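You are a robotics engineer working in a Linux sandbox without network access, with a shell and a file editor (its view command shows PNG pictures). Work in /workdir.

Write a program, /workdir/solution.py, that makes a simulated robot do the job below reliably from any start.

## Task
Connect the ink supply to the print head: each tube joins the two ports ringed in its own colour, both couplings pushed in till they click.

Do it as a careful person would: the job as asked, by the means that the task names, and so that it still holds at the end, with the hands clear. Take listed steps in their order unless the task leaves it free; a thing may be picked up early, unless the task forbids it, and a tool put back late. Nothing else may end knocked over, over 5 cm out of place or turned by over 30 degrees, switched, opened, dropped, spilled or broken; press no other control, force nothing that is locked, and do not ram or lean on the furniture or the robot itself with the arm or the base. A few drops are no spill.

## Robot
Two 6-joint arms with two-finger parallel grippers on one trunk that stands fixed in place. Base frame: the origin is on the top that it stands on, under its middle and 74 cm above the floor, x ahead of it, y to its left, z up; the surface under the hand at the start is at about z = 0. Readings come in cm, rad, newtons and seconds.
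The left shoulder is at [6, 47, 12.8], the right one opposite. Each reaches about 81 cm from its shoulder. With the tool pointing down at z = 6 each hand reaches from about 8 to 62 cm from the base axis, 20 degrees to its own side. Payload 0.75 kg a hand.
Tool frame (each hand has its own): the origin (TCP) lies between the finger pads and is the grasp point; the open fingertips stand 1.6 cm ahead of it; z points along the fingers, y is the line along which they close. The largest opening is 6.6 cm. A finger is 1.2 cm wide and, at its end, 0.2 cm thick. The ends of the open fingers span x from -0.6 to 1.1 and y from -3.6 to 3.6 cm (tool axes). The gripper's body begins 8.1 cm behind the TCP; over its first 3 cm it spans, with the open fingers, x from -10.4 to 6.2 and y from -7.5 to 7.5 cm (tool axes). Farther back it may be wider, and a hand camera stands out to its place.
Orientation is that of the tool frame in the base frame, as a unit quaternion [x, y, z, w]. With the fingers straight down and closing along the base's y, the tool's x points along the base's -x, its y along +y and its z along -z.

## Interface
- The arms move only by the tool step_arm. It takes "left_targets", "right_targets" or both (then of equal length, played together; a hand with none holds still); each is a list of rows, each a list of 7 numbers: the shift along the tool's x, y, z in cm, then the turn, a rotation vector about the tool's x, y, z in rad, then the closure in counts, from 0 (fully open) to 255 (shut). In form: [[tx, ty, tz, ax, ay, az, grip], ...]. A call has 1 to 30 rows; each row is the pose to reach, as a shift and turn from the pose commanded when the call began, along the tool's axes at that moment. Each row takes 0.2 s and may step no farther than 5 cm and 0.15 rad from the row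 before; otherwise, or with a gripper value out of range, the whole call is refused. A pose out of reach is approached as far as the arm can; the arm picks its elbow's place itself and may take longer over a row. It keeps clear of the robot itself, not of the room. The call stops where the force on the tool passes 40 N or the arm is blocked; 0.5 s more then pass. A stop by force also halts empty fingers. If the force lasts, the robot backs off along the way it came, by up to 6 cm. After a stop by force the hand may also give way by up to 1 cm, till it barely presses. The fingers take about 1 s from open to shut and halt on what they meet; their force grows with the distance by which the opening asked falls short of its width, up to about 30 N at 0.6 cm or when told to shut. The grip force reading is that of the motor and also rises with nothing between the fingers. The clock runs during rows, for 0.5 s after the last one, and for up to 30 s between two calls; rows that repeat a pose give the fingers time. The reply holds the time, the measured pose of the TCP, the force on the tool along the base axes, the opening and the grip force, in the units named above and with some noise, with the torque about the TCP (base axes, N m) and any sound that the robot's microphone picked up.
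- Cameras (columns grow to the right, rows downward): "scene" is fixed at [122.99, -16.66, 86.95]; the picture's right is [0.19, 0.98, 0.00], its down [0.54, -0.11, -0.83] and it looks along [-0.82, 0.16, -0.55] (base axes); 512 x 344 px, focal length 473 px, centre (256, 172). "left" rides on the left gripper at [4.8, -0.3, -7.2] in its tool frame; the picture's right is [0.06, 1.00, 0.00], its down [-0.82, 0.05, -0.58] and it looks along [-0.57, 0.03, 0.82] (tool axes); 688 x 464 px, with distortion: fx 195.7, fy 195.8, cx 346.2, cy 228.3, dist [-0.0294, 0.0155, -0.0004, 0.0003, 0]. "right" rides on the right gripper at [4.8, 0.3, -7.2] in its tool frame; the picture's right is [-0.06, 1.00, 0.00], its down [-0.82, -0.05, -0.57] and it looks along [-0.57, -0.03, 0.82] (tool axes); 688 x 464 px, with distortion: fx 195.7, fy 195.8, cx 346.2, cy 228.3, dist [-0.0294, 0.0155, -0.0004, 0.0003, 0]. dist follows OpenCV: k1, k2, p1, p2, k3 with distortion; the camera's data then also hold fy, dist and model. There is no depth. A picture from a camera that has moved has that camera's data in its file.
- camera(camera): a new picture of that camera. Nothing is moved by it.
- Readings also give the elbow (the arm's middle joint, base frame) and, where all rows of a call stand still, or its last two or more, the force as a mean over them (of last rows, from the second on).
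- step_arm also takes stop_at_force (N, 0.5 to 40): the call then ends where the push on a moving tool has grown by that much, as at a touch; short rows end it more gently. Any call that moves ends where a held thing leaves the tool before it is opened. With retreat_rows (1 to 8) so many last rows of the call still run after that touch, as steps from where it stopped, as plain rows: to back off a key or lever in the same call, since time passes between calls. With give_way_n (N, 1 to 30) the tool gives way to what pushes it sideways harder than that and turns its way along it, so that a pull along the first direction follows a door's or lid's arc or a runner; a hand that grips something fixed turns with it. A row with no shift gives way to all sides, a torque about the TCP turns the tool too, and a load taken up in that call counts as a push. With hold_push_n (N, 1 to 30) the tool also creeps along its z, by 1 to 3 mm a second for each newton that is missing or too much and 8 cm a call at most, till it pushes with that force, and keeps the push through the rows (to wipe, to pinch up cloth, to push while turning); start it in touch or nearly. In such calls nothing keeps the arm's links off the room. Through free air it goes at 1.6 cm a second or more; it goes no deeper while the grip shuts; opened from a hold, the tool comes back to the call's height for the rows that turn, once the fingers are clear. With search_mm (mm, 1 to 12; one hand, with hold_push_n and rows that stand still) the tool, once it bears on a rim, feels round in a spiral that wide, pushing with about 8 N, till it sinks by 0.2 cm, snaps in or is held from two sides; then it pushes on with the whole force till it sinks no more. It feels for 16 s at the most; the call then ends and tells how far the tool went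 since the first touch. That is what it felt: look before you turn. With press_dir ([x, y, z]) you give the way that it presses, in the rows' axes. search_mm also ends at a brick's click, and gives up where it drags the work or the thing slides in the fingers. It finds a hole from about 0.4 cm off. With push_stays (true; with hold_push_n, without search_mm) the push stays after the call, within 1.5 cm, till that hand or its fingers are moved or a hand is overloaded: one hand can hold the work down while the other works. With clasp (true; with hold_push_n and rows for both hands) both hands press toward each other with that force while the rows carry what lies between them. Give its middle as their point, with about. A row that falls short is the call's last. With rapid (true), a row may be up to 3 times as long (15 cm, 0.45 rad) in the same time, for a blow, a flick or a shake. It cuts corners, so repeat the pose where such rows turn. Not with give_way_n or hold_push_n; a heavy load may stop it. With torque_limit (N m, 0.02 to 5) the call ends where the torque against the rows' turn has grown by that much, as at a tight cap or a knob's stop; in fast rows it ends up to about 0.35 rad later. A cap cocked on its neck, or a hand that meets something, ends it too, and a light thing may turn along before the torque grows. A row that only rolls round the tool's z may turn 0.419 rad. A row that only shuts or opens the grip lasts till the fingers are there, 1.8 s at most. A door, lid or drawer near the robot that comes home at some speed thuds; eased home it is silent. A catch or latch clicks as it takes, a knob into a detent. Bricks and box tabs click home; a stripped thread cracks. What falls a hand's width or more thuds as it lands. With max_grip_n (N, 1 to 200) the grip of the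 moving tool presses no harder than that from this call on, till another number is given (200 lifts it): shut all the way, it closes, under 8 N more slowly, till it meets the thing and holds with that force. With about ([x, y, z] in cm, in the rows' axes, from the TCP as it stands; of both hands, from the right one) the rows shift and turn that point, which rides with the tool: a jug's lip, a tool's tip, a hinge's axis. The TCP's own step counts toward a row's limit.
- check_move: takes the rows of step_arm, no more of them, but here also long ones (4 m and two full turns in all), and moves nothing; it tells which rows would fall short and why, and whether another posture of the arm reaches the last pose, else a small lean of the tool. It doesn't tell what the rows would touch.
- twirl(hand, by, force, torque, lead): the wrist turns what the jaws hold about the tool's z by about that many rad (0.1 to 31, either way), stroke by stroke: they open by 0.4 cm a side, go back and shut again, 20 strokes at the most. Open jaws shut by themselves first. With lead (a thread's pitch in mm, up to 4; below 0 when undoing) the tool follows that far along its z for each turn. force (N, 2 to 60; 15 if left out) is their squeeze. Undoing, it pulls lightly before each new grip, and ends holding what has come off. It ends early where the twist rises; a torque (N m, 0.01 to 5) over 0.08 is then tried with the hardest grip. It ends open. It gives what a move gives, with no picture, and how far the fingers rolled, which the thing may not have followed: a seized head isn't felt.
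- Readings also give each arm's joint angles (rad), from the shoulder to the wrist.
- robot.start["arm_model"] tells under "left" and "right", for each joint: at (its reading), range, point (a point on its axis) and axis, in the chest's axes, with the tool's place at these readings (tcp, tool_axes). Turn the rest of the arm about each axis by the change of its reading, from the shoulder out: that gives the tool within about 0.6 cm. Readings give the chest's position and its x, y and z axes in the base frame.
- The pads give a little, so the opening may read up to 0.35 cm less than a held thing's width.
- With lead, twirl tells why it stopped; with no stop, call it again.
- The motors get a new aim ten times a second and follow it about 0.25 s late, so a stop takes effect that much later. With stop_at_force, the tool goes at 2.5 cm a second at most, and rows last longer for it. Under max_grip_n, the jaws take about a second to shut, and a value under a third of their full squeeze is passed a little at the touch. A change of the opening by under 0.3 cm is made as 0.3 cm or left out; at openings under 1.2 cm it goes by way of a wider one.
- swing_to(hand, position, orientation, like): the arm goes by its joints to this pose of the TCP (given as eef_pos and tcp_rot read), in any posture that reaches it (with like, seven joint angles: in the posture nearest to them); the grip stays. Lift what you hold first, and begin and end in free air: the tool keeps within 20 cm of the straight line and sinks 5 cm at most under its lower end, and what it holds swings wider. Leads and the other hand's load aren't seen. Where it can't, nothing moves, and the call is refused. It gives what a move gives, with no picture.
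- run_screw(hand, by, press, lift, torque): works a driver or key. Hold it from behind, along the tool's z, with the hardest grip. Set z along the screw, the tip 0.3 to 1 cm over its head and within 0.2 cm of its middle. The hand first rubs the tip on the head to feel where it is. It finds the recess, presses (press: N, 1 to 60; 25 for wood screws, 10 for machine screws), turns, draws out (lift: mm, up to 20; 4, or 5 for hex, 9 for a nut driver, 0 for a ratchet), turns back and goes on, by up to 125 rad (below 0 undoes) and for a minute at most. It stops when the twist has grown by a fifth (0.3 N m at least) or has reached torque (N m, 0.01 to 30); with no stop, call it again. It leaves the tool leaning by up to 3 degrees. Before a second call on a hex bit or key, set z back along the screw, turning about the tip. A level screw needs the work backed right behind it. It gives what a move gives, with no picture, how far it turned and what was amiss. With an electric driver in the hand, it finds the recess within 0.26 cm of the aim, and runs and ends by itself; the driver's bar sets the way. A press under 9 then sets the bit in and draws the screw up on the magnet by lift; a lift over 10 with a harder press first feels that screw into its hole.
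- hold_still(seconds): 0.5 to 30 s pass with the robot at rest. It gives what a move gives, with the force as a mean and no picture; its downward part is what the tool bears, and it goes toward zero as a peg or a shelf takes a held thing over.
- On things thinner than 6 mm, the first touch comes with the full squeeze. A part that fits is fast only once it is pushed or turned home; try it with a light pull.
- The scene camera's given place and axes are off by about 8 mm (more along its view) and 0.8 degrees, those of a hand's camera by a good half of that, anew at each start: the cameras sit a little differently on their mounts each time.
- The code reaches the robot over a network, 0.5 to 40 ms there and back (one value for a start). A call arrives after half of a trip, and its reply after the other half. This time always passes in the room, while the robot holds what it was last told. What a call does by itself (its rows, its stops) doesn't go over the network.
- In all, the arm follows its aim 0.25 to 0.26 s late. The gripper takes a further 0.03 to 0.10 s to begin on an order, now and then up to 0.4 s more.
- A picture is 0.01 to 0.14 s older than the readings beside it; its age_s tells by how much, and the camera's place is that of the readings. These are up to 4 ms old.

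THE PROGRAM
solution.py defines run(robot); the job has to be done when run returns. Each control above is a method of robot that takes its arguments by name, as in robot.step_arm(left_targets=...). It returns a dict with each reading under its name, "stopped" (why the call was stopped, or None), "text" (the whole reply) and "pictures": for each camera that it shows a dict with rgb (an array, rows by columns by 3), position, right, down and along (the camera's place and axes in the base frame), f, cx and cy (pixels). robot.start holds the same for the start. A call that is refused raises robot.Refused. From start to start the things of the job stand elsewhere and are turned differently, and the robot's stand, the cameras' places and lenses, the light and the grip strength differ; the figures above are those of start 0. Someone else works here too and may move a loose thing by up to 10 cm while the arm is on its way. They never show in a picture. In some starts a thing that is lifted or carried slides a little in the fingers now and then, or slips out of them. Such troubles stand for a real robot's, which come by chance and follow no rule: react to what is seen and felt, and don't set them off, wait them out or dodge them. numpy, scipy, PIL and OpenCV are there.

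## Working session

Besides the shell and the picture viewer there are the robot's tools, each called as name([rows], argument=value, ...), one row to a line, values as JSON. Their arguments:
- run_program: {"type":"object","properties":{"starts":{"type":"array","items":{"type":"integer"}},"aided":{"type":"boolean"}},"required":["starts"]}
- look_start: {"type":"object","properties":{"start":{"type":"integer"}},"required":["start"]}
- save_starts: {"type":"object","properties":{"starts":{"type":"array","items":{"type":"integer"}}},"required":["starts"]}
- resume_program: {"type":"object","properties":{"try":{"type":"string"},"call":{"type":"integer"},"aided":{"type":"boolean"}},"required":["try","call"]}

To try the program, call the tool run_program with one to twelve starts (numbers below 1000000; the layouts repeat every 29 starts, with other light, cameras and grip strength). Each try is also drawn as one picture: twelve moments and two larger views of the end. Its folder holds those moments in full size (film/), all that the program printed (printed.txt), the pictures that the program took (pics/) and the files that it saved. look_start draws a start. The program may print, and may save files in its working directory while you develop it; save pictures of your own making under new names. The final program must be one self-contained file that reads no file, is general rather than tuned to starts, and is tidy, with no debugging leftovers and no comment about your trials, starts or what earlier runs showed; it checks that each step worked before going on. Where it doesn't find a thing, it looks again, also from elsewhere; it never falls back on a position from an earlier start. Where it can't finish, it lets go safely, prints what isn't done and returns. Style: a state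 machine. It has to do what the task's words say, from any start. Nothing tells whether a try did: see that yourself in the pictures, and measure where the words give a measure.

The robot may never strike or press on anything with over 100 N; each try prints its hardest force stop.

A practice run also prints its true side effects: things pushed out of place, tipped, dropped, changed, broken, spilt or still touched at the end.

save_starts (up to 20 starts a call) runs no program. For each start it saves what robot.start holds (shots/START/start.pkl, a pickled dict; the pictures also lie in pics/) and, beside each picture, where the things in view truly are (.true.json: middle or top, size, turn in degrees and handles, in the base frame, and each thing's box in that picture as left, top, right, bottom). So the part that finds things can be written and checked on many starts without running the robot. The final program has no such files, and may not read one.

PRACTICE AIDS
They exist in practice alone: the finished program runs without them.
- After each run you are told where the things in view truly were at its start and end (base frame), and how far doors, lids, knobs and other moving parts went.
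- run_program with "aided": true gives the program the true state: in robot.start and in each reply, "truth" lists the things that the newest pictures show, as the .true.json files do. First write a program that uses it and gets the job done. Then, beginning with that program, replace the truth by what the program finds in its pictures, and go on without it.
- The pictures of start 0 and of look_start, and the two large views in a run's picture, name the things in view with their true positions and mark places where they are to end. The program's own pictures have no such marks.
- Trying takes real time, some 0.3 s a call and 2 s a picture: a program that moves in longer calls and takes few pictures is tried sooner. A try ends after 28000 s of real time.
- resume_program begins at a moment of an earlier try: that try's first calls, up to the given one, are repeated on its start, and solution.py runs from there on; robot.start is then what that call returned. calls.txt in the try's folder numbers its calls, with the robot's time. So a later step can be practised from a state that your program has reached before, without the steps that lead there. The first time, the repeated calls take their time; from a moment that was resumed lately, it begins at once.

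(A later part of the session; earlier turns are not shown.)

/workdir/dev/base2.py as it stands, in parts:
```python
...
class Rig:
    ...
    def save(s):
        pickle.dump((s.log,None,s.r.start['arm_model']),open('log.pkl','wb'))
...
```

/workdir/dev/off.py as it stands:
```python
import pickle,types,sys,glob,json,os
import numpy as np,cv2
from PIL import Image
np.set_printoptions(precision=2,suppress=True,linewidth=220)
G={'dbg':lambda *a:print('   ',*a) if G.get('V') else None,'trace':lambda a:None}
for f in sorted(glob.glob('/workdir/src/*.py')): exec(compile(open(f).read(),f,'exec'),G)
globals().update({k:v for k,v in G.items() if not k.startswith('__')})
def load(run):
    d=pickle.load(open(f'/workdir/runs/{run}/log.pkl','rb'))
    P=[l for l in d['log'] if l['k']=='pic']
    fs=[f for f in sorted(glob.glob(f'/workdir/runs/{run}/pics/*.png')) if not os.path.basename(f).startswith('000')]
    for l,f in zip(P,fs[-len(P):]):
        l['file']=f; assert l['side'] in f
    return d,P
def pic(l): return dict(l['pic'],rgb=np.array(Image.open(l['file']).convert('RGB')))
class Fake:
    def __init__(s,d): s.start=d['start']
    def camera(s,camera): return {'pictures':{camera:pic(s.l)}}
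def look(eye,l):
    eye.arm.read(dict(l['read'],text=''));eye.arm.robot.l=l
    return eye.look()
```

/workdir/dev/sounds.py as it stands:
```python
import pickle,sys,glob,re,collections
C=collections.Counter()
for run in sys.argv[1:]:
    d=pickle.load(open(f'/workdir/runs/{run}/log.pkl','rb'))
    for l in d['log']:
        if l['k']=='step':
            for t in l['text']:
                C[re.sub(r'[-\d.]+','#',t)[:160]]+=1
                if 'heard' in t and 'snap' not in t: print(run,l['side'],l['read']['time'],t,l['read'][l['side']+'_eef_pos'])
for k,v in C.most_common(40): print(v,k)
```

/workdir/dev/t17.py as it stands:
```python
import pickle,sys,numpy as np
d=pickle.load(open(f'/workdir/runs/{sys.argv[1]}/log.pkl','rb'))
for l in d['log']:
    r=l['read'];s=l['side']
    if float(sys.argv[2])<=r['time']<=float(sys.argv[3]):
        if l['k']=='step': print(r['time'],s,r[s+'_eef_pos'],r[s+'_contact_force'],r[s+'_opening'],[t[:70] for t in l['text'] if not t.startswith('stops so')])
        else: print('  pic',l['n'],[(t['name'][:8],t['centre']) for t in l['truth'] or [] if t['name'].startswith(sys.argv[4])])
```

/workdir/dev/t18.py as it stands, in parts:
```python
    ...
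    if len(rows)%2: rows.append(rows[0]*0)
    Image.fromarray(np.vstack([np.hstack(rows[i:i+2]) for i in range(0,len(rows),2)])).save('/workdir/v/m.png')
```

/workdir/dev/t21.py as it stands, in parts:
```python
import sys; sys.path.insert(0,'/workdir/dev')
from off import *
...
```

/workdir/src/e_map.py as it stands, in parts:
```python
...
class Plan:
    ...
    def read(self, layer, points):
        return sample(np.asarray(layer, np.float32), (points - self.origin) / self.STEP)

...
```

run_program(starts=[2003,2007,2009,2011,2012,2014,2015,2018,2020,2022,2026,2029])

```text
start 2003: the program ran to its end; ended at 1162 s after 982 calls; force stops 0; side effects: il yellow tube a on the floor; il yellow tube b on the floor; picture: runs/023_start2003/film.png
truly, at the start (base frame, cm): yellow ink tube middle [37.3, 11.7, 0.3]; yellow coupling middle [46.9, -12.6, 0.7], turned 26.0 degrees; yellow coupling middle [32.4, 37.0, 0.7], turned 178.0 degrees; black ink tube middle [39.7, 5.8, 0.4]; black coupling middle [37.6, -20.2, 0.7], turned 180.0 degrees; black coupling middle [39.3, 31.8, 0.7], turned 13.0 degrees; green ink tube middle [37.6, 2.1, 0.3]; green coupling middle [41.2, -22.7, 0.7], turned 167.0 degrees; green coupling middle [33.7, 26.9, 0.7], turned 48.0 degrees; pink ink tube middle [25.2, -7.9, 0.4]; pink coupling middle [30.2, -33.6, 0.7], turned 8.0 degrees; pink coupling middle [17.5, 17.1, 0.7], turned -158.0 degrees; white ink tube middle [25.4, 9.9, 0.4]; white coupling middle [23.9, -16.1, 0.7], turned 152.0 degrees; white coupling middle [24.0, 36.2, 0.7], turned 3.0 degrees; blue ink tube middle [21.4, 0.5, 0.3]
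truly, at the end (base frame, cm): black ink tube middle [27.0, -9.2, 2.8]; black coupling middle [17.2, -27.8, 4.0], turned -90.0 degrees; black coupling middle [17.2, 9.3, 4.0], turned -89.0 degrees; green ink tube middle [29.6, 7.3, 2.0]; green coupling middle [17.2, -5.3, 4.0], turned 134.0 degrees; green coupling middle [17.2, 20.7, 4.0], turned 92.0 degrees; pink ink tube middle [29.2, -4.9, 1.6]; pink coupling middle [17.2, -18.8, 4.0], turned 93.0 degrees; pink coupling middle [17.2, 5.5, 4.0], turned 89.0 degrees; white ink tube middle [29.6, 1.0, 1.9]; white coupling middle [17.2, -9.8, 4.0], turned 90.0 degrees; white coupling middle [17.2, 13.1, 4.0], turned 90.0 degrees; blue ink tube middle [25.2, -3.2, 1.7]; blue coupling middle [17.2, -23.3, 4.0], turned -91.0 degrees; blue coupling middle [17.2, 16.9, 4.0], turned -90.0 degrees
Not done: the yellow tube is not connected on the left.
Not done: the yellow tube is not connected on the right.
calls 982 sim 1161.8 real 1839 cpu 82

start 2007: the program ran to its end; ended at 939 s after 688 calls; force stops 0; side effects: none; picture: runs/023_start2007/film.png
truly, at the start (base frame, cm): yellow ink tube middle [33.0, 12.0, 0.4]; yellow coupling middle [29.3, -13.9, 0.8], turned 151.0 degrees; yellow coupling middle [33.7, 38.2, 0.7], turned 4.0 degrees; black ink tube middle [38.1, 3.7, 0.3]; black coupling middle [38.4, -22.5, 0.7], turned -179.0 degrees; black coupling middle [37.9, 30.0, 0.7], turned 0.0 degrees; green ink tube middle [21.4, 13.3, 0.3]; green coupling middle [21.2, -12.9, 0.7], turned 180.0 degrees; green coupling middle [21.7, 39.6, 0.7], turned 180.0 degrees; pink ink tube middle [29.4, -4.6, 0.4]; pink coupling middle [33.1, -30.2, 0.7], turned 179.0 degrees; pink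 coupling middle [29.3, 20.7, 0.7], turned -14.0 degrees; white ink tube middle [27.9, 4.8, 0.3]; white coupling middle [25.8, -21.3, 0.7], turned -16.0 degrees; white coupling middle [29.0, 31.1, 0.7], turned 176.0 degrees; blue ink tube middle [25.3, -4.2, 0.4]
truly, at the end (base frame, cm): yellow ink tube middle [26.2, 5.1, 2.6]; yellow coupling middle [17.2, -14.2, 4.0], turned -90.0 degrees; yellow coupling middle [17.2, 24.5, 4.0], turned -92.0 degrees; black ink tube middle [27.3, -9.3, 2.5]; black coupling middle [17.2, -27.8, 4.0], turned 89.0 degrees; black coupling middle [17.2, 9.3, 4.0], turned 89.0 degrees; green ink tube middle [29.4, 9.0, 1.5]; green coupling middle [17.2, -5.3, 4.0], turned 91.0 degrees; green coupling middle [17.2, 20.7, 4.0], turned 90.0 degrees; pink ink tube middle [28.3, -3.4, 1.9]; pink coupling middle [17.2, -18.8, 4.0], turned 91.0 degrees; pink coupling middle [17.2, 5.5, 4.0], turned 88.0 degrees; white ink tube middle [27.7, -0.4, 1.7]; white coupling middle [17.3, -9.8, 4.1], turned 84.0 degrees; white coupling middle [17.2, 13.1, 4.0], turned -81.0 degrees; blue ink tube middle [25.5, -3.2, 1.8]
calls 688 sim 939.1 real 1659 cpu 32

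start 2009: the program ran to its end; ended at 1142 s after 837 calls; force stops 0; side effects: none; picture: runs/023_start2009/film.png
truly, at the start (base frame, cm): yellow ink tube middle [41.9, 5.9, 0.3]; yellow coupling middle [41.6, -20.4, 0.7], turned 180.0 degrees; yellow coupling middle [42.1, 32.1, 0.7], turned 0.0 degrees; black ink tube middle [33.9, -5.7, 0.4]; black coupling middle [30.4, -31.4, 0.7], turned -176.0 degrees; black coupling middle [40.6, 19.6, 0.7], turned -11.0 degrees; green ink tube middle [33.8, 14.6, 0.4]; green coupling middle [30.5, -11.3, 0.7], turned 165.0 degrees; green coupling middle [35.2, 40.8, 0.7], turned -3.0 degrees; pink ink tube middle [33.7, 0.3, 0.3]; pink coupling middle [37.7, -25.6, 0.7], turned 2.0 degrees; pink coupling middle [30.2, 26.2, 0.7], turned -175.0 degrees; white ink tube middle [27.1, 10.8, 0.3]; white coupling middle [29.1, -15.4, 0.7], turned -4.0 degrees; white coupling middle [25.1, 37.0, 0.7], turned 4.0 degrees; blue ink tube middle [22.6, 3.6, 0.3]
truly, at the end (base frame, cm): yellow ink tube middle [26.5, 10.0, 2.7]; yellow coupling middle [17.2, -9.2, 4.0], turned -95.0 degrees; yellow coupling middle [17.2, 29.5, 4.0], turned 97.0 degrees; black ink tube middle [27.3, -4.0, 2.5]; black coupling middle [17.2, -22.7, 4.0], turned 91.0 degrees; black coupling middle [17.2, 14.3, 4.0], turned -89.0 degrees; green ink tube middle [29.5, 12.5, 1.7]; green coupling middle [17.2, -0.3, 4.0], turned -92.0 degrees; green coupling middle [17.2, 25.7, 4.0], turned -89.0 degrees; pink ink tube middle [28.6, -3.6, 1.9]; pink coupling middle [17.2, -13.8, 4.0], turned -92.0 degrees; pink coupling middle [17.2, 10.5, 4.0], turned 85.0 degrees; white ink tube middle [29.8, 6.4, 1.6]; white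 coupling middle [17.2, -4.8, 4.0], turned -101.0 degrees; white coupling middle [17.2, 18.1, 4.0], turned 88.0 degrees; blue ink tube middle [25.3, 1.9, 1.8]
calls 837 sim 1141.9 real 1889 cpu 37

start 2011: the program ran to its end; ended at 709 s after 525 calls; force stops 0; side effects: none; picture: runs/023_start2011/film.png
truly, at the start (base frame, cm): yellow ink tube middle [41.0, 13.3, 0.3]; yellow coupling middle [43.4, -12.9, 0.7], turned -174.0 degrees; yellow coupling middle [38.6, 39.5, 0.7], turned 6.0 degrees; black ink tube middle [31.2, -9.9, 0.4]; black coupling middle [30.6, -35.2, 0.7], turned 169.0 degrees; black coupling middle [20.6, 12.4, 0.7], turned 53.0 degrees; green ink tube middle [32.3, 8.6, 0.4]; green coupling middle [38.8, -16.2, 0.7], turned -159.0 degrees; green coupling middle [30.1, 34.6, 0.7], turned 10.0 degrees; pink ink tube middle [36.4, -1.5, 0.3]; pink coupling middle [36.2, -27.8, 0.7], turned -178.0 degrees; pink coupling middle [37.9, 24.6, 0.7], turned -3.0 degrees; white ink tube middle [27.0, 4.2, 0.5]; white coupling middle [17.3, -19.9, 0.7], turned 139.0 degrees; white coupling middle [34.8, 29.2, 0.7], turned -9.0 degrees; blue ink tube middle [22.4, -5.1, 0.3]
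truly, at the end (base frame, cm): yellow ink tube middle [26.6, 5.0, 3.2]; yellow coupling middle [17.3, -14.2, 4.1], turned -74.0 degrees; yellow coupling middle [17.3, 24.5, 4.1], turned 105.0 degrees; black ink tube middle [27.0, -8.7, 2.0]; black coupling middle [17.2, -27.7, 4.0], turned 99.0 degrees; black coupling middle [17.2, 9.2, 4.0], turned 87.0 degrees; green ink tube middle [28.9, 7.8, 2.6]; green coupling middle [17.2, -5.3, 4.0], turned -90.0 degrees; green coupling middle [17.2, 20.7, 4.0], turned 90.0 degrees; pink ink tube middle [29.7, -6.8, 1.9]; pink coupling middle [17.2, -18.8, 4.0], turned 91.0 degrees; pink coupling middle [17.2, 5.5, 4.0], turned 96.0 degrees; white ink tube middle [29.7, 1.8, 1.7]; white coupling middle [17.2, -9.8, 4.0], turned 96.0 degrees; white coupling middle [17.2, 13.1, 4.0], turned 89.0 degrees; blue ink tube middle [25.6, -3.1, 1.7]
calls 525 sim 708.7 real 1258 cpu 26

start 2012: the program ran to its end; ended at 1501 s after 1010 calls; force stops 0; side effects: none; picture: runs/023_start2012/film.png
truly, at the start (base frame, cm): yellow ink tube middle [42.1, -1.0, 0.3]; yellow coupling middle [42.2, -27.2, 0.7], turned -180.0 degrees; yellow coupling middle [42.2, 25.3, 0.7], turned 0.0 degrees; black ink tube middle [38.0, -2.1, 0.3]; black coupling middle [37.9, -28.4, 0.7], turned 180.0 degrees; black coupling middle [38.3, 24.2, 0.7], turned -1.0 degrees; green ink tube middle [35.8, 10.9, 0.3]; green coupling middle [34.8, -15.3, 0.7], turned 178.0 degrees; green coupling middle [36.7, 37.2, 0.7], turned 179.0 degrees; pink ink tube middle [30.8, 4.7, 0.3]; pink coupling middle [30.6, -21.6, 0.7], turned 0.0 degrees; pink coupling middle [30.8, 30.9, 0.7], turned 180.0 degrees; white ink tube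 middle [21.2, 10.8, 0.3]; white coupling middle [22.5, -15.4, 0.7], turned -164.0 degrees; white coupling middle [19.9, 37.1, 0.7], turned 2.0 degrees; blue ink tube middle [25.4, -1.7, 0.3]
truly, at the end (base frame, cm): yellow ink tube middle [42.1, -0.9, 0.3]; yellow coupling middle [42.1, -27.2, 0.7], turned -178.0 degrees; yellow coupling middle [42.2, 25.3, 0.7], turned -1.0 degrees; black ink tube middle [38.0, -2.1, 0.3]; black coupling middle [37.8, -28.4, 0.7], turned 180.0 degrees; black coupling middle [38.3, 24.2, 0.7], turned -1.0 degrees; green ink tube middle [36.7, -2.0, 0.3]; green coupling middle [34.8, -28.1, 0.7], turned 172.0 degrees; green coupling middle [36.4, 24.3, 0.7], turned -178.0 degrees; pink ink tube middle [29.5, -0.8, 0.5]; pink coupling middle [30.3, -27.0, 0.7], turned 179.0 degrees; pink coupling middle [30.6, 25.2, 0.7], turned -15.0 degrees; white ink tube middle [24.5, 7.1, 1.2]; white coupling middle [17.2, -9.8, 4.0], turned 90.0 degrees; white coupling middle [25.0, 29.4, 0.7], turned -55.0 degrees; blue ink tube middle [25.6, -3.6, 1.5]
calls 1011 sim 1501.0 real 2412 cpu 37

start 2014: the program ran to its end; ended at 656 s after 494 calls; force stops 0; side effects: none; picture: runs/023_start2014/film.png
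truly, at the start (base frame, cm): yellow ink tube middle [42.3, 4.5, 0.3]; yellow coupling middle [41.1, -21.7, 0.7], turned 177.0 degrees; yellow coupling middle [43.6, 30.8, 0.7], turned -3.0 degrees; black ink tube middle [36.5, -8.3, 0.3]; black coupling middle [35.2, -34.5, 0.7], turned 177.0 degrees; black coupling middle [37.8, 18.0, 0.7], turned -3.0 degrees; green ink tube middle [32.6, 8.3, 0.3]; green coupling middle [33.5, -17.9, 0.7], turned -178.0 degrees; green coupling middle [31.7, 34.6, 0.7], turned -177.0 degrees; pink ink tube middle [20.6, 8.6, 0.3]; pink coupling middle [19.2, -17.7, 0.7], turned -3.0 degrees; pink coupling middle [22.0, 34.8, 0.7], turned 177.0 degrees; white ink tube middle [25.3, -1.1, 0.4]; white coupling middle [20.1, -26.8, 0.7], turned -11.0 degrees; white coupling middle [31.0, 24.4, 0.7], turned 169.0 degrees; blue ink tube middle [27.2, 2.4, 0.3]
truly, at the end (base frame, cm): yellow ink tube middle [26.6, 5.0, 2.8]; yellow coupling middle [17.2, -14.3, 4.0], turned -100.0 degrees; yellow coupling middle [17.2, 24.5, 4.0], turned 93.0 degrees; black ink tube middle [27.2, -9.2, 2.6]; black coupling middle [17.2, -27.8, 4.0], turned 87.0 degrees; black coupling middle [17.2, 9.3, 4.0], turned 47.0 degrees; green ink tube middle [29.6, 7.4, 1.8]; green coupling middle [17.2, -5.3, 4.0], turned 97.0 degrees; green coupling middle [17.2, 20.7, 4.0], turned 86.0 degrees; pink ink tube middle [29.7, -6.4, 1.6]; pink coupling middle [17.2, -18.8, 4.0], turned 90.0 degrees; pink coupling middle [17.2, 5.5, 4.0], turned 90.0 degrees; white ink tube middle [29.8, 1.6, 1.7]; white coupling middle [17.2, -9.8, 4.0], turned -95.0 degrees; white coupling middle [17.2, 13.1, 4.0], turned 83.0 degrees; blue ink tube middle [25.4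, -3.2, 1.7]
calls 494 sim 655.5 real 1176 cpu 24

start 2015: the program ran to its end; ended at 625 s after 472 calls; force stops 0; side effects: none; picture: runs/023_start2015/film.png
truly, at the start (base frame, cm): yellow ink tube middle [40.9, 3.4, 0.3]; yellow coupling middle [42.9, -22.8, 0.7], turned -175.0 degrees; yellow coupling middle [38.6, 29.6, 0.7], turned 9.0 degrees; black ink tube middle [37.0, -4.6, 0.3]; black coupling middle [36.0, -30.9, 0.7], turned 177.0 degrees; black coupling middle [35.3, 21.5, 0.7], turned 12.0 degrees; green ink tube middle [32.7, 13.3, 0.3]; green coupling middle [32.8, -12.8, 0.7], turned 175.0 degrees; green coupling middle [29.9, 39.4, 0.7], turned 7.0 degrees; pink ink tube middle [30.3, -4.6, 0.3]; pink coupling middle [30.2, -30.9, 0.7], turned 0.0 degrees; pink coupling middle [30.4, 21.6, 0.7], turned 180.0 degrees; white ink tube middle [20.0, 9.1, 0.3]; white coupling middle [20.7, -17.2, 0.7], turned -165.0 degrees; white coupling middle [19.2, 35.4, 0.7], turned 1.0 degrees; blue ink tube middle [27.2, 2.3, 0.3]
truly, at the end (base frame, cm): yellow ink tube middle [26.6, 4.9, 2.9]; yellow coupling middle [17.2, -14.3, 4.0], turned 96.0 degrees; yellow coupling middle [17.2, 24.5, 4.0], turned 94.0 degrees; black ink tube middle [27.1, -9.1, 2.5]; black coupling middle [17.2, -27.8, 4.0], turned 92.0 degrees; black coupling middle [17.2, 9.3, 4.0], turned -89.0 degrees; green ink tube middle [29.6, 7.4, 1.8]; green coupling middle [17.2, -5.3, 4.0], turned 91.0 degrees; green coupling middle [17.2, 20.7, 4.0], turned 89.0 degrees; pink ink tube middle [29.7, -6.4, 1.6]; pink coupling middle [17.2, -18.8, 4.0], turned 93.0 degrees; pink coupling middle [17.2, 5.5, 4.0], turned -37.0 degrees; white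 ink tube middle [29.8, 1.0, 1.6]; white coupling middle [17.2, -9.8, 4.0], turned 90.0 degrees; white coupling middle [17.2, 13.1, 4.0], turned 89.0 degrees; blue ink tube middle [25.4, -3.3, 1.7]
calls 472 sim 625.4 real 1100 cpu 22

start 2018: the program ran to its end; ended at 714 s after 536 calls; force stops 0; side effects: none; picture: runs/023_start2018/film.png
truly, at the start (base frame, cm): yellow ink tube middle [40.9, 4.4, 0.3]; yellow coupling middle [43.7, -21.8, 0.7], turned -174.0 degrees; yellow coupling middle [38.1, 30.5, 0.7], turned 6.0 degrees; black ink tube middle [36.0, -5.4, 0.3]; black coupling middle [34.8, -31.7, 0.7], turned 176.0 degrees; black coupling middle [37.3, 20.8, 0.7], turned -3.0 degrees; green ink tube middle [34.4, 2.1, 0.3]; green coupling middle [34.1, -24.2, 0.7], turned 178.0 degrees; green coupling middle [34.7, 28.4, 0.7], turned 0.0 degrees; pink ink tube middle [23.4, -9.4, 0.3]; pink coupling middle [24.5, -35.7, 0.7], turned 0.0 degrees; pink coupling middle [22.4, 16.9, 0.7], turned -178.0 degrees; white ink tube middle [18.1, 8.9, 0.3]; white coupling middle [20.4, -17.3, 0.7], turned -162.0 degrees; white coupling middle [15.7, 35.0, 0.7], turned 5.0 degrees; blue ink tube middle [26.6, 0.6, 0.4]
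truly, at the end (base frame, cm): yellow ink tube middle [26.6, 5.0, 2.9]; yellow coupling middle [17.2, -14.3, 4.0], turned 94.0 degrees; yellow coupling middle [17.2, 24.5, 4.0], turned 91.0 degrees; black ink tube middle [27.2, -9.1, 2.5]; black coupling middle [17.2, -27.8, 4.0], turned 90.0 degrees; black coupling middle [17.2, 9.3, 4.0], turned 85.0 degrees; green ink tube middle [29.6, 7.3, 1.8]; green coupling middle [17.2, -5.3, 4.0], turned 92.0 degrees; green coupling middle [17.2, 20.7, 4.0], turned 89.0 degrees; pink ink tube middle [29.7, -6.3, 1.7]; pink coupling middle [17.2, -18.8, 4.0], turned -91.0 degrees; pink coupling middle [17.2, 5.5, 4.0], turned 79.0 degrees; white ink tube middle [29.8, 1.5, 1.6]; white coupling middle [17.2, -9.8, 4.0], turned -92.0 degrees; white coupling middle [17.2, 13.1, 4.0], turned -89.0 degrees; blue ink tube middle [25.4, -3.2, 1.6]
calls 536 sim 714.0 real 1217 cpu 27

start 2020: the program ran to its end; ended at 861 s after 647 calls; force stops 0; side effects: none; picture: runs/023_start2020/film.png
truly, at the start (base frame, cm): yellow ink tube middle [41.7, 2.2, 0.3]; yellow coupling middle [41.6, -24.1, 0.7], turned 180.0 degrees; yellow coupling middle [42.0, 28.5, 0.7], turned -1.0 degrees; black ink tube middle [37.4, 0.8, 0.3]; black coupling middle [38.1, -25.5, 0.7], turned -178.0 degrees; black coupling middle [36.8, 27.1, 0.7], turned 1.0 degrees; green ink tube middle [34.3, 9.3, 0.3]; green coupling middle [34.1, -17.0, 0.7], turned 180.0 degrees; green coupling middle [34.4, 35.5, 0.7], turned -180.0 degrees; pink ink tube middle [28.0, -4.8, 0.3]; pink coupling middle [25.0, -30.9, 0.7], turned -7.0 degrees; pink coupling middle [30.9, 21.3, 0.7], turned 174.0 degrees; white ink tube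 middle [19.6, 11.6, 0.3]; white coupling middle [19.4, -14.7, 0.7], turned -167.0 degrees; white coupling middle [19.7, 37.9, 0.7], turned -1.0 degrees; blue ink tube middle [25.3, 8.7, 0.3]
truly, at the end (base frame, cm): yellow ink tube middle [26.6, 10.0, 2.8]; yellow coupling middle [17.2, -9.3, 4.0], turned 91.0 degrees; yellow coupling middle [17.2, 29.5, 4.0], turned 92.0 degrees; black ink tube middle [27.2, -4.1, 2.5]; black coupling middle [17.2, -22.7, 4.0], turned 85.0 degrees; black coupling middle [17.2, 14.3, 4.0], turned -91.0 degrees; green ink tube middle [29.6, 12.3, 1.8]; green coupling middle [17.2, -0.3, 4.0], turned 98.0 degrees; green coupling middle [17.2, 25.7, 4.0], turned 89.0 degrees; pink ink tube middle [29.5, -2.2, 1.6]; pink coupling middle [17.2, -13.8, 4.0], turned 95.0 degrees; pink coupling middle [17.2, 10.5, 4.0], turned 56.0 degrees; white ink tube middle [29.8, 6.4, 1.6]; white coupling middle [17.2, -4.8, 4.0], turned 96.0 degrees; white coupling middle [17.2, 18.1, 4.0], turned -88.0 degrees; blue ink tube middle [25.4, 1.7, 1.7]
calls 647 sim 861.2 real 1417 cpu 28

start 2022: the program ran to its end; ended at 631 s after 485 calls; force stops 0; side effects: none; picture: runs/023_start2022/film.png
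truly, at the start (base frame, cm): yellow ink tube middle [44.3, 0.0, 0.3]; yellow coupling middle [44.2, -26.3, 0.7], turned 180.0 degrees; yellow coupling middle [44.5, 26.2, 0.7], turned 0.0 degrees; black ink tube middle [39.9, -4.4, 0.3]; black coupling middle [40.4, -30.7, 0.7], turned -179.0 degrees; black coupling middle [39.4, 21.9, 0.7], turned 1.0 degrees; green ink tube middle [30.0, 10.1, 0.5]; green coupling middle [34.9, -15.7, 0.7], turned -177.0 degrees; green coupling middle [24.5, 35.7, 0.7], turned 10.0 degrees; pink ink tube middle [29.5, -10.7, 0.3]; pink coupling middle [29.4, -37.0, 0.7], turned -1.0 degrees; pink coupling middle [30.4, 15.5, 0.7], turned 178.0 degrees; white ink tube middle [35.6, 10.3, 0.3]; white coupling middle [28.8, -14.8, 1.2], turned -148.0 degrees; white coupling middle [39.0, 36.3, 0.7], turned -8.0 degrees; blue ink tube middle [25.0, -4.0, 0.3]
truly, at the end (base frame, cm): yellow ink tube middle [26.5, 5.1, 2.9]; yellow coupling middle [17.2, -14.3, 4.0], turned 95.0 degrees; yellow coupling middle [17.2, 24.5, 4.0], turned 90.0 degrees; black ink tube middle [27.1, -9.1, 2.4]; black coupling middle [17.2, -27.8, 4.0], turned 91.0 degrees; black coupling middle [17.2, 9.3, 3.9], turned 19.0 degrees; green ink tube middle [29.5, 7.7, 1.6]; green coupling middle [17.2, -5.3, 4.0], turned -92.0 degrees; green coupling middle [17.2, 20.7, 4.0], turned -87.0 degrees; pink ink tube middle [29.1, -4.4, 1.7]; pink coupling middle [17.2, -18.8, 4.0], turned 93.0 degrees; pink coupling middle [17.2, 5.5, 4.0], turned -66.0 degrees; white ink tube middle [29.7, 1.5, 1.8]; white coupling middle [17.2, -9.8, 4.0], turned 91.0 degrees; white coupling middle [17.2, 13.1, 4.0], turned 91.0 degrees; blue ink tube middle [25.6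, -3.2, 1.7]
calls 485 sim 631.2 real 1138 cpu 23

start 2026: the program ran to its end; ended at 717 s after 546 calls; force stops 0; side effects: none; picture: runs/023_start2026/film.png
truly, at the start (base frame, cm): yellow ink tube middle [41.3, 11.4, 0.5]; yellow coupling middle [41.0, -14.8, 0.7], turned -179.0 degrees; yellow coupling middle [41.8, 37.7, 0.7], turned 2.0 degrees; black ink tube middle [43.6, -2.2, 0.6]; black coupling middle [46.1, -28.3, 0.7], turned -172.0 degrees; black coupling middle [40.4, 23.8, 0.7], turned 17.0 degrees; green ink tube middle [35.1, 7.1, 0.3]; green coupling middle [34.8, -19.2, 0.7], turned 180.0 degrees; green coupling middle [35.4, 33.4, 0.7], turned -180.0 degrees; pink ink tube middle [24.8, -12.0, 0.3]; pink coupling middle [26.7, -38.1, 0.7], turned 178.0 degrees; pink coupling middle [21.6, 14.0, 0.7], turned -179.0 degrees; white ink tube middle [25.1, 10.1, 0.3]; white coupling middle [28.2, -16.0, 0.7], turned 5.0 degrees; white coupling middle [21.9, 36.1, 0.7], turned 6.0 degrees; blue ink tube middle [25.3, -4.9, 0.5]
truly, at the end (base frame, cm): yellow ink tube middle [25.6, 4.9, 3.0]; yellow coupling middle [17.2, -14.3, 4.0], turned 91.0 degrees; yellow coupling middle [17.2, 24.5, 4.0], turned 89.0 degrees; black ink tube middle [26.4, -9.5, 2.9]; black coupling middle [17.2, -27.7, 4.0], turned -90.0 degrees; black coupling middle [17.2, 9.3, 4.1], turned -90.0 degrees; green ink tube middle [29.5, 7.5, 1.7]; green coupling middle [17.2, -5.3, 4.0], turned -96.0 degrees; green coupling middle [17.2, 20.7, 4.0], turned 89.0 degrees; pink ink tube middle [27.4, -4.1, 1.8]; pink coupling middle [17.2, -18.8, 4.0], turned 90.0 degrees; pink coupling middle [17.2, 5.5, 4.0], turned 94.0 degrees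; white ink tube middle [27.6, 0.3, 1.7]; white coupling middle [17.2, -9.8, 4.0], turned -92.0 degrees; white coupling middle [17.2, 13.1, 4.0], turned -90.0 degrees; blue ink tube middle [26.0, -3.0, 2.0]
calls 546 sim 717.1 real 1252 cpu 27

start 2029: the program ran to its end; ended at 1503 s after 1114 calls; force stops 0; side effects: none; picture: runs/023_start2029/film.png
truly, at the start (base frame, cm): yellow ink tube middle [43.3, 9.0, 0.3]; yellow coupling middle [42.6, -17.3, 0.7], turned 179.0 degrees; yellow coupling middle [44.0, 35.3, 0.7], turned -2.0 degrees; black ink tube middle [40.4, -5.1, 0.3]; black coupling middle [40.9, -31.4, 0.7], turned -179.0 degrees; black coupling middle [40.2, 21.2, 0.7], turned 1.0 degrees; green ink tube middle [33.7, 14.6, 0.3]; green coupling middle [37.0, -11.4, 0.7], turned -168.0 degrees; green coupling middle [32.9, 40.8, 0.7], turned 1.0 degrees; pink ink tube middle [32.2, -7.6, 0.4]; pink coupling middle [32.2, -33.6, 0.7], turned 2.0 degrees; pink coupling middle [38.1, 17.4, 0.7], turned 148.0 degrees; white ink tube middle [28.0, 13.6, 0.3]; white coupling middle [28.5, -12.6, 0.7], turned -118.0 degrees; white coupling middle [27.3, 39.9, 0.7], turned 0.0 degrees; blue ink tube middle [25.7, 6.0, 0.4]
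truly, at the end (base frame, cm): yellow ink tube middle [26.2, 4.3, 2.4]; yellow coupling middle [17.2, -14.2, 4.0], turned 155.0 degrees; black ink tube middle [27.0, -10.1, 2.0]; black coupling middle [17.2, -27.7, 4.0], turned 97.0 degrees; black coupling middle [17.2, 9.3, 4.0], turned 81.0 degrees; green ink tube middle [26.9, 2.7, 2.0]; green coupling middle [17.3, -5.3, 4.0], turned -90.0 degrees; green coupling middle [28.1, 23.3, 0.7], turned -1.0 degrees; pink ink tube middle [26.6, -2.9, 1.5]; pink coupling middle [17.2, -18.8, 4.0], turned 91.0 degrees; pink coupling middle [17.2, 5.5, 4.0], turned 88.0 degrees; white ink tube middle [27.1, 7.8, 1.3]; white coupling middle [17.3, -9.6, 3.9], turned 118.0 degrees; white coupling middle [24.7, 31.2, 0.8], turned 46.0 degrees; blue ink tube middle [29.6, -13.1, 3.5]; blue coupling middle [20.5, -8.8, 2.3], turned -79.0 degrees
calls 1115 sim 1502.8 real 2655 cpu 76
```

```bash
cd /workdir; python3 dev/notes.py 023_start2003 | sed 's/array//g; s/>check_ports/>C/g' | cut -c1-260 | head -40; python3 dev/sounds.py $(ls runs | grep -E '^023') | cut -c1-130 | head -40
```

```text
===== 023_start2003
[58 80] R-yellow 46,-9,h104
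[62 86] R-white 24,-16,h257 >shift to 25,-27,h-96/0.4 took(-0.05,1.27)
[77 104] R-white 25,-27,h264
[81 110] R-blue 21,-25,h276 >shift [0 -16]  to 34,-27,h-50/0.5 took(-0.05,1.24)
[96 130] R-blue 34,-27,h304
[101 140] L-white 25,25,h92
[105 144] L-blue 23,23,h92 >shift [0 8]  to 28,25,h76/0.2 took(-0.04,1.24)
[120 164] L-blue 28,25,h79
[124 170] L-pink 18,17,h113 >shift >tug at 20,12,h117 to 37,25,h71/0.8 took(-0.04,0.31)
[140 191] L-pink 38,25,h66
[144 198] L-blue 27,25,h88 >pick took(-0.00,1.27) sight | 6:0.13 o0.18 12:0.86* OK
[172 235] R-blue 33,-27,h296 >pick took(-0.15,1.24) sight | 12:0.93* OK
[197 267] R-pink 29,-25,h272 >pick took(-0.20,1.27) sight | 12:0.92* OK
[223 301] L-pink 38,26,h69 >pick took(-0.19,1.27) sight | 12:0.89* OK
[249 335] L-white 27,21,h124 >pick took(-0.03,1.27) sight | 12:0.90* OK
[275 367] R-white 25,-27,h237 >pick took(-0.23,1.24) sight | 12:0.92* OK
[301 398] R-green 42,-23,h260 >pick took(0.06,1.24) sight | 6:0.13 o0.19 12:0.91* OK
[329 435] L-green 33,29,h87 >pick c0.13 >shift c0.10 to 29,27,h104/0.3 took(-0.09,1.27)
[346 458] L-green 28,27,h116 >pick c0.24 >shift c0.19 to 26,25,h128/0.1 took(-0.06,1.27)
[363 481] L-green 26,25,h128 >pick c0.23 >shift >tug at 32,18,h126 c0.04 to 35,27,h108/0.3 took(-0.03,0.28)
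[381 505] L-green 34,28,h114 >pick took(-0.07,1.27) sight | 6:0.08 o0.22 13:0.88* OK
[410 542] L-black 42,32,h96 >pick took(-0.09,1.27) sight | 14:0.86* OK
[438 578] R-black 40,-19,h286 >pick took(-0.13,1.27) sight | 6:0.12 o0.15 12:0.83* OK
[465 614] R-yellow >tug
[477 627] R-yellow >tug
[489 640] R-yellow >tug
[501 652] R-yellow >tug
[513 664] R-yellow >tug
[525 677] R-yellow >tug
[537 690] R-yellow >tug
[549 702] R-yellow
[550 704] L-yellow >tug
[562 717] L-yellow >tug
[574 729] L-yellow >tug
[586 742] L-yellow >tug
[598 755] L-yellow >tug
[610 768] L-yellow >tug
[622 780] L-yellow >tug
[634 793] L-yellow
023_start2003 left 560.6 heard: thud, thud [22.42, 9.69, 6.36]
023_start2029 right 752.8 heard: pop, pop [30.93, -14.86, 4.52]
023_start2029 right 835.6 heard: pop [18.2, -5.12, 4.25]
023_start2029 left 1252.1 heard: pop [28.82, 24.35, 4.72]
226 stops so far: #
134 heard: snap
113 stopped in row # (right hand): the force on the tool changed by as much as was asked; the commanded pose now lies on the row's
110 stopped in row # (left hand): the force on the tool changed by as much as was asked; the commanded pose now lies on the row's 
2 heard: pop
1 heard: thud, thud
1 heard: pop, pop
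1 stopped in row # (right hand): the arm was blocked (hand on something outside); the commanded pose is now the measured one
```

View /workdir/runs/023_start2003/film.png

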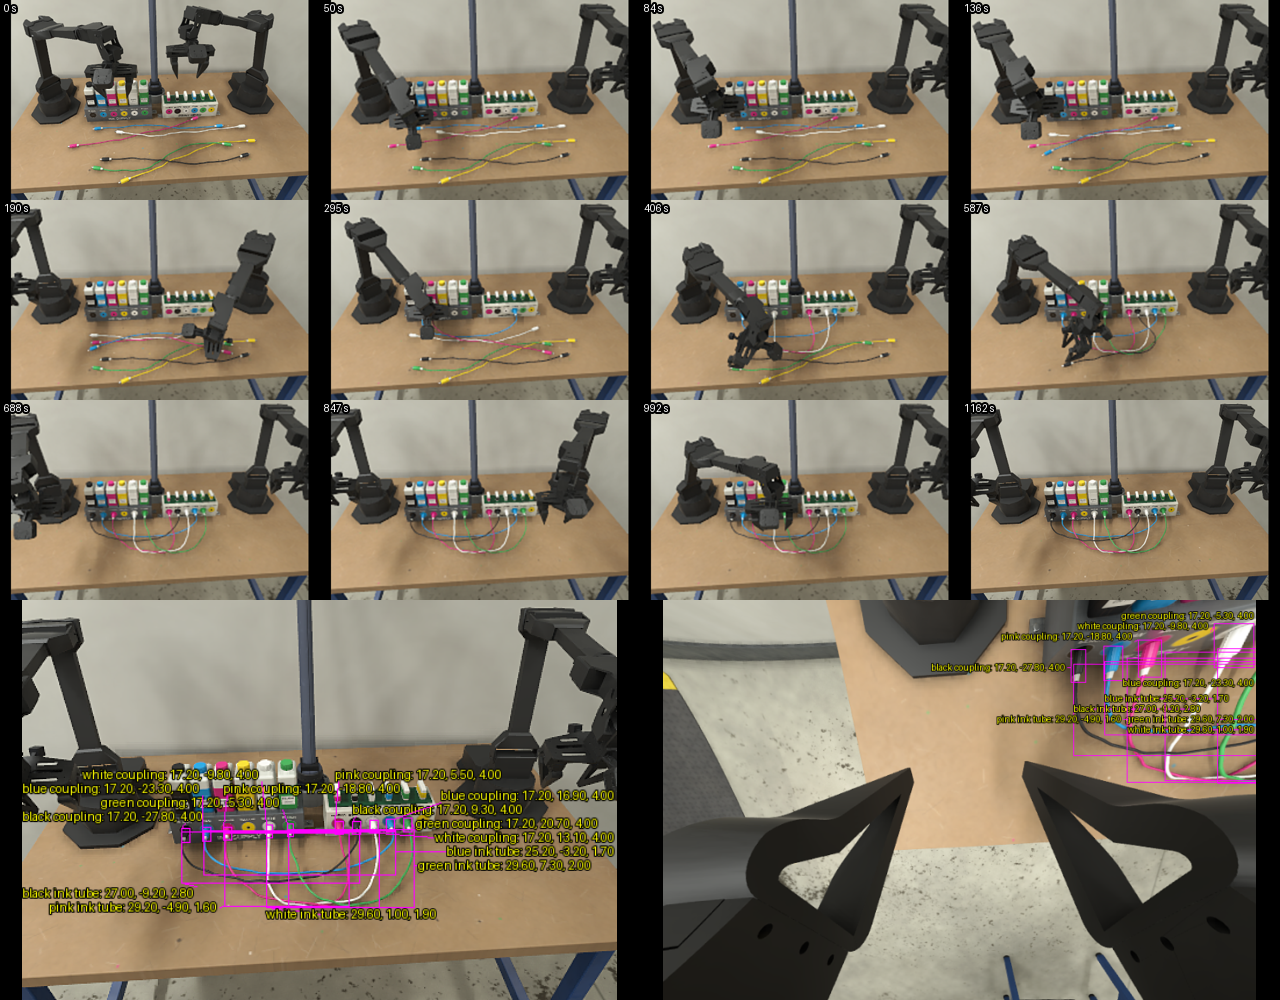

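```bash
cd /workdir; cat > dev/pp.py <<'E'
import sys; sys.path.insert(0,'/workdir/dev')
from off import *
# pp.py run cols scale n1 n2 ...  : pictures at or just before these calls
run=sys.argv[1]; cols=int(sys.argv[2]); sc=float(sys.argv[3]); d,P=load(run); T=[]
for n in sys.argv[4:]:
    l=[l for l in P if l['n']<=int(n)][-1]; im=pic(l)['rgb'][:380,60:628]
    im=np.ascontiguousarray(cv2.resize(im,None,fx=sc,fy=sc,interpolation=cv2.INTER_AREA))
    cv2.putText(im,'%d t%.0f %s'%(l['n'],l['read']['time'],np.round(l['read'][l['side']+'_eef_pos'])),(3,14),0,0.45,(255,0,0),1); T.append(im)
while len(T)%cols: T.append(T[0]*0)
Image.fromarray(np.vstack([np.hstack(T[i:i+cols]) for i in range(0,len(T),cols)])).save('/workdir/v/m.png')
E
python3 dev/pp.py 023_start2003 3 0.72 62 305 333 385 414 416 442; python3 dev/t17.py 023_start2003 548 563 x
```

```text
550.2 left [42.09, 30.96, 8.25] [1.7, -0.9, 4.5] 6.6 []
  pic 416 []
551.5 left [42.24, 31.12, 2.53] [1.6, -0.2, 4.1] 2.79 []
553.2 left [42.19, 31.19, 1.77] [-0.6, 0.5, -1.3] 2.79 ['stopped in row 6 (left hand): the force on the tool changed by as much']
554.3 left [42.28, 31.09, 1.91] [-6.0, 6.1, -0.4] 1.27 []
555.1 left [42.29, 31.08, 1.92] [-6.8, 5.2, -0.3] 1.27 []
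  pic 421 []
556.4 left [42.69, 27.92, 6.8] [1.6, 0.6, -6.4] 1.27 []
560.6 left [22.42, 9.69, 6.36] [1.4, -0.9, 4.0] 1.27 ['heard: thud, thud']
561.7 left [20.81, 9.84, 5.09] [8.6, -11.0, -2.9] 1.27 []
  pic 425 []
562.9 left [19.88, 9.7, 5.11] [9.1, -11.8, -3.6] 1.27 []Traceback (most recent call last):
  File "/workdir/dev/pp.py", line 4, in <module>
    run=sys.argv[1]; cols=int(sys.argv[2]); sc=float(sys.argv[3]); d,P=load(run); T=[]
                                                                       ~~~~^^^^^
  File "/workdir/dev/off.py", line 13, in load
    l['file']=f; assert l['side'] in f
                        ^^^^^^^^^^^^^^
AssertionError
```

View /workdir/v/m.png

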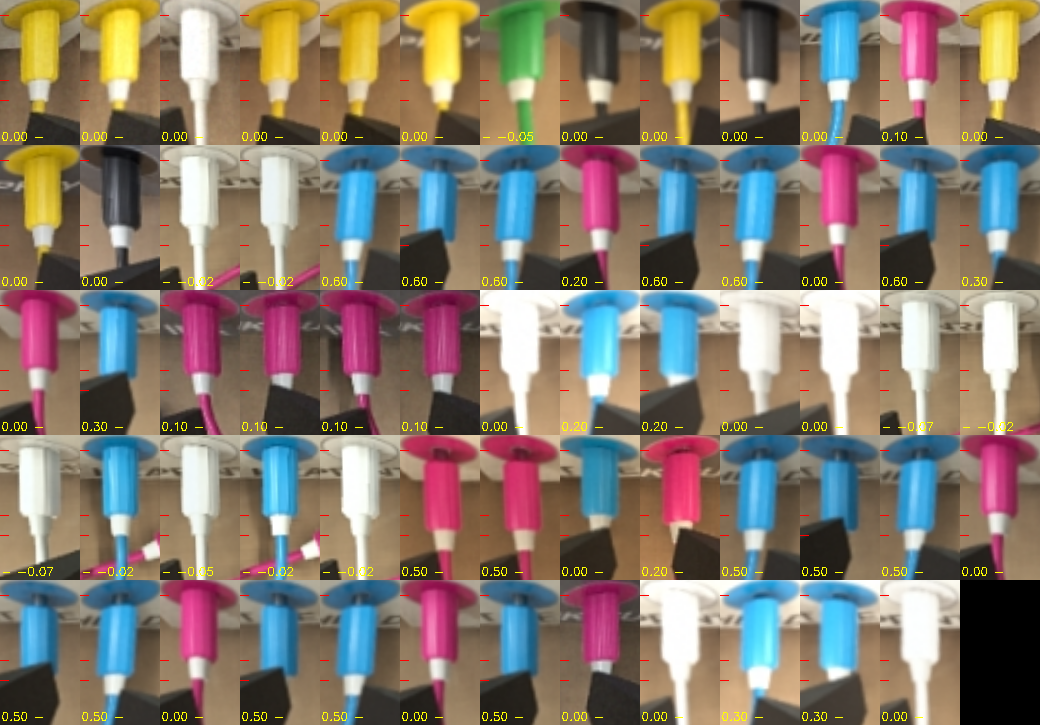

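```bash
cd /workdir; ls runs/023_start2003/pics/*.png | wc -l; ls runs/023_start2003/pics | head -5; ls runs/023_start2003/pics | tail -4; grep -c camera runs/023_start2003/calls.txt; for r in 2012 2029; do ls runs/023_start$r/pics/*.png | wc -l;  grep -c camera runs/023_start$r/calls.txt; done; ls runs/023_start2003/pics/*.png | sed 's/.*\///; s/_.*//' | tr '\n' ' ' | cut -c1-900
```

```text
365
000_left.json
000_left.png
000_right.json
000_right.png
000_scene.json
997_left.json
997_left.png
999_left.json
999_left.png
362
143
140
306
303
000 000 000 003 006 008 010 013 015 018 020 022 025 039 041 044 046 049 051 054 056 058 061 074 076 078 081 083 097 099 1001 1003 1005 1007 1009 1011 1013 1015 1017 1019 101 1021 1023 1025 1027 1029 1031 1033 1035 1037 1040 1042 104 106 120 122 125 128 130 132 135 147 150 152 154 156 170 172 174 177 179 184 189 206 208 210 215 220 233 235 237 243 247 261 263 265 271 275 289 291 293 299 303 317 319 321 326 331 344 346 349 354 358 374 376 378 380 392 394 396 398 410 412 414 416 429 431 433 438 442 459 461 463 469 473 488 490 493 498 502 516 519 521 523 525 527 529 531 533 535 537 539 541 543 545 547 549 552 554 556 558 560 562 564 566 568 570 572 574 576 578 580 582 584 587 589 591 593 595 597 599 601 604 606 608 610 612 614 616 618 620 623 625 627 629 631 633 635 637 639 641 643 645 647 649 651 653 655 657 660 662 664 666 668 670 672 674 676 678 680 682 684 686 688 690 692 694 696 699 701
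```

```bash
cd /workdir; python3 - <<'E'
s=open('dev/off.py').read()
s=s.replace("sorted(glob.glob(f'/workdir/runs/{run}/pics/*.png'))","sorted(glob.glob(f'/workdir/runs/{run}/pics/*.png'),key=lambda f:int(os.path.basename(f).split('_')[0]))")
open('dev/off.py','w').write(s)
E
python3 dev/pp.py 023_start2003 3 0.72 62 305 385 414 416 442
```

```text
(no output)
```

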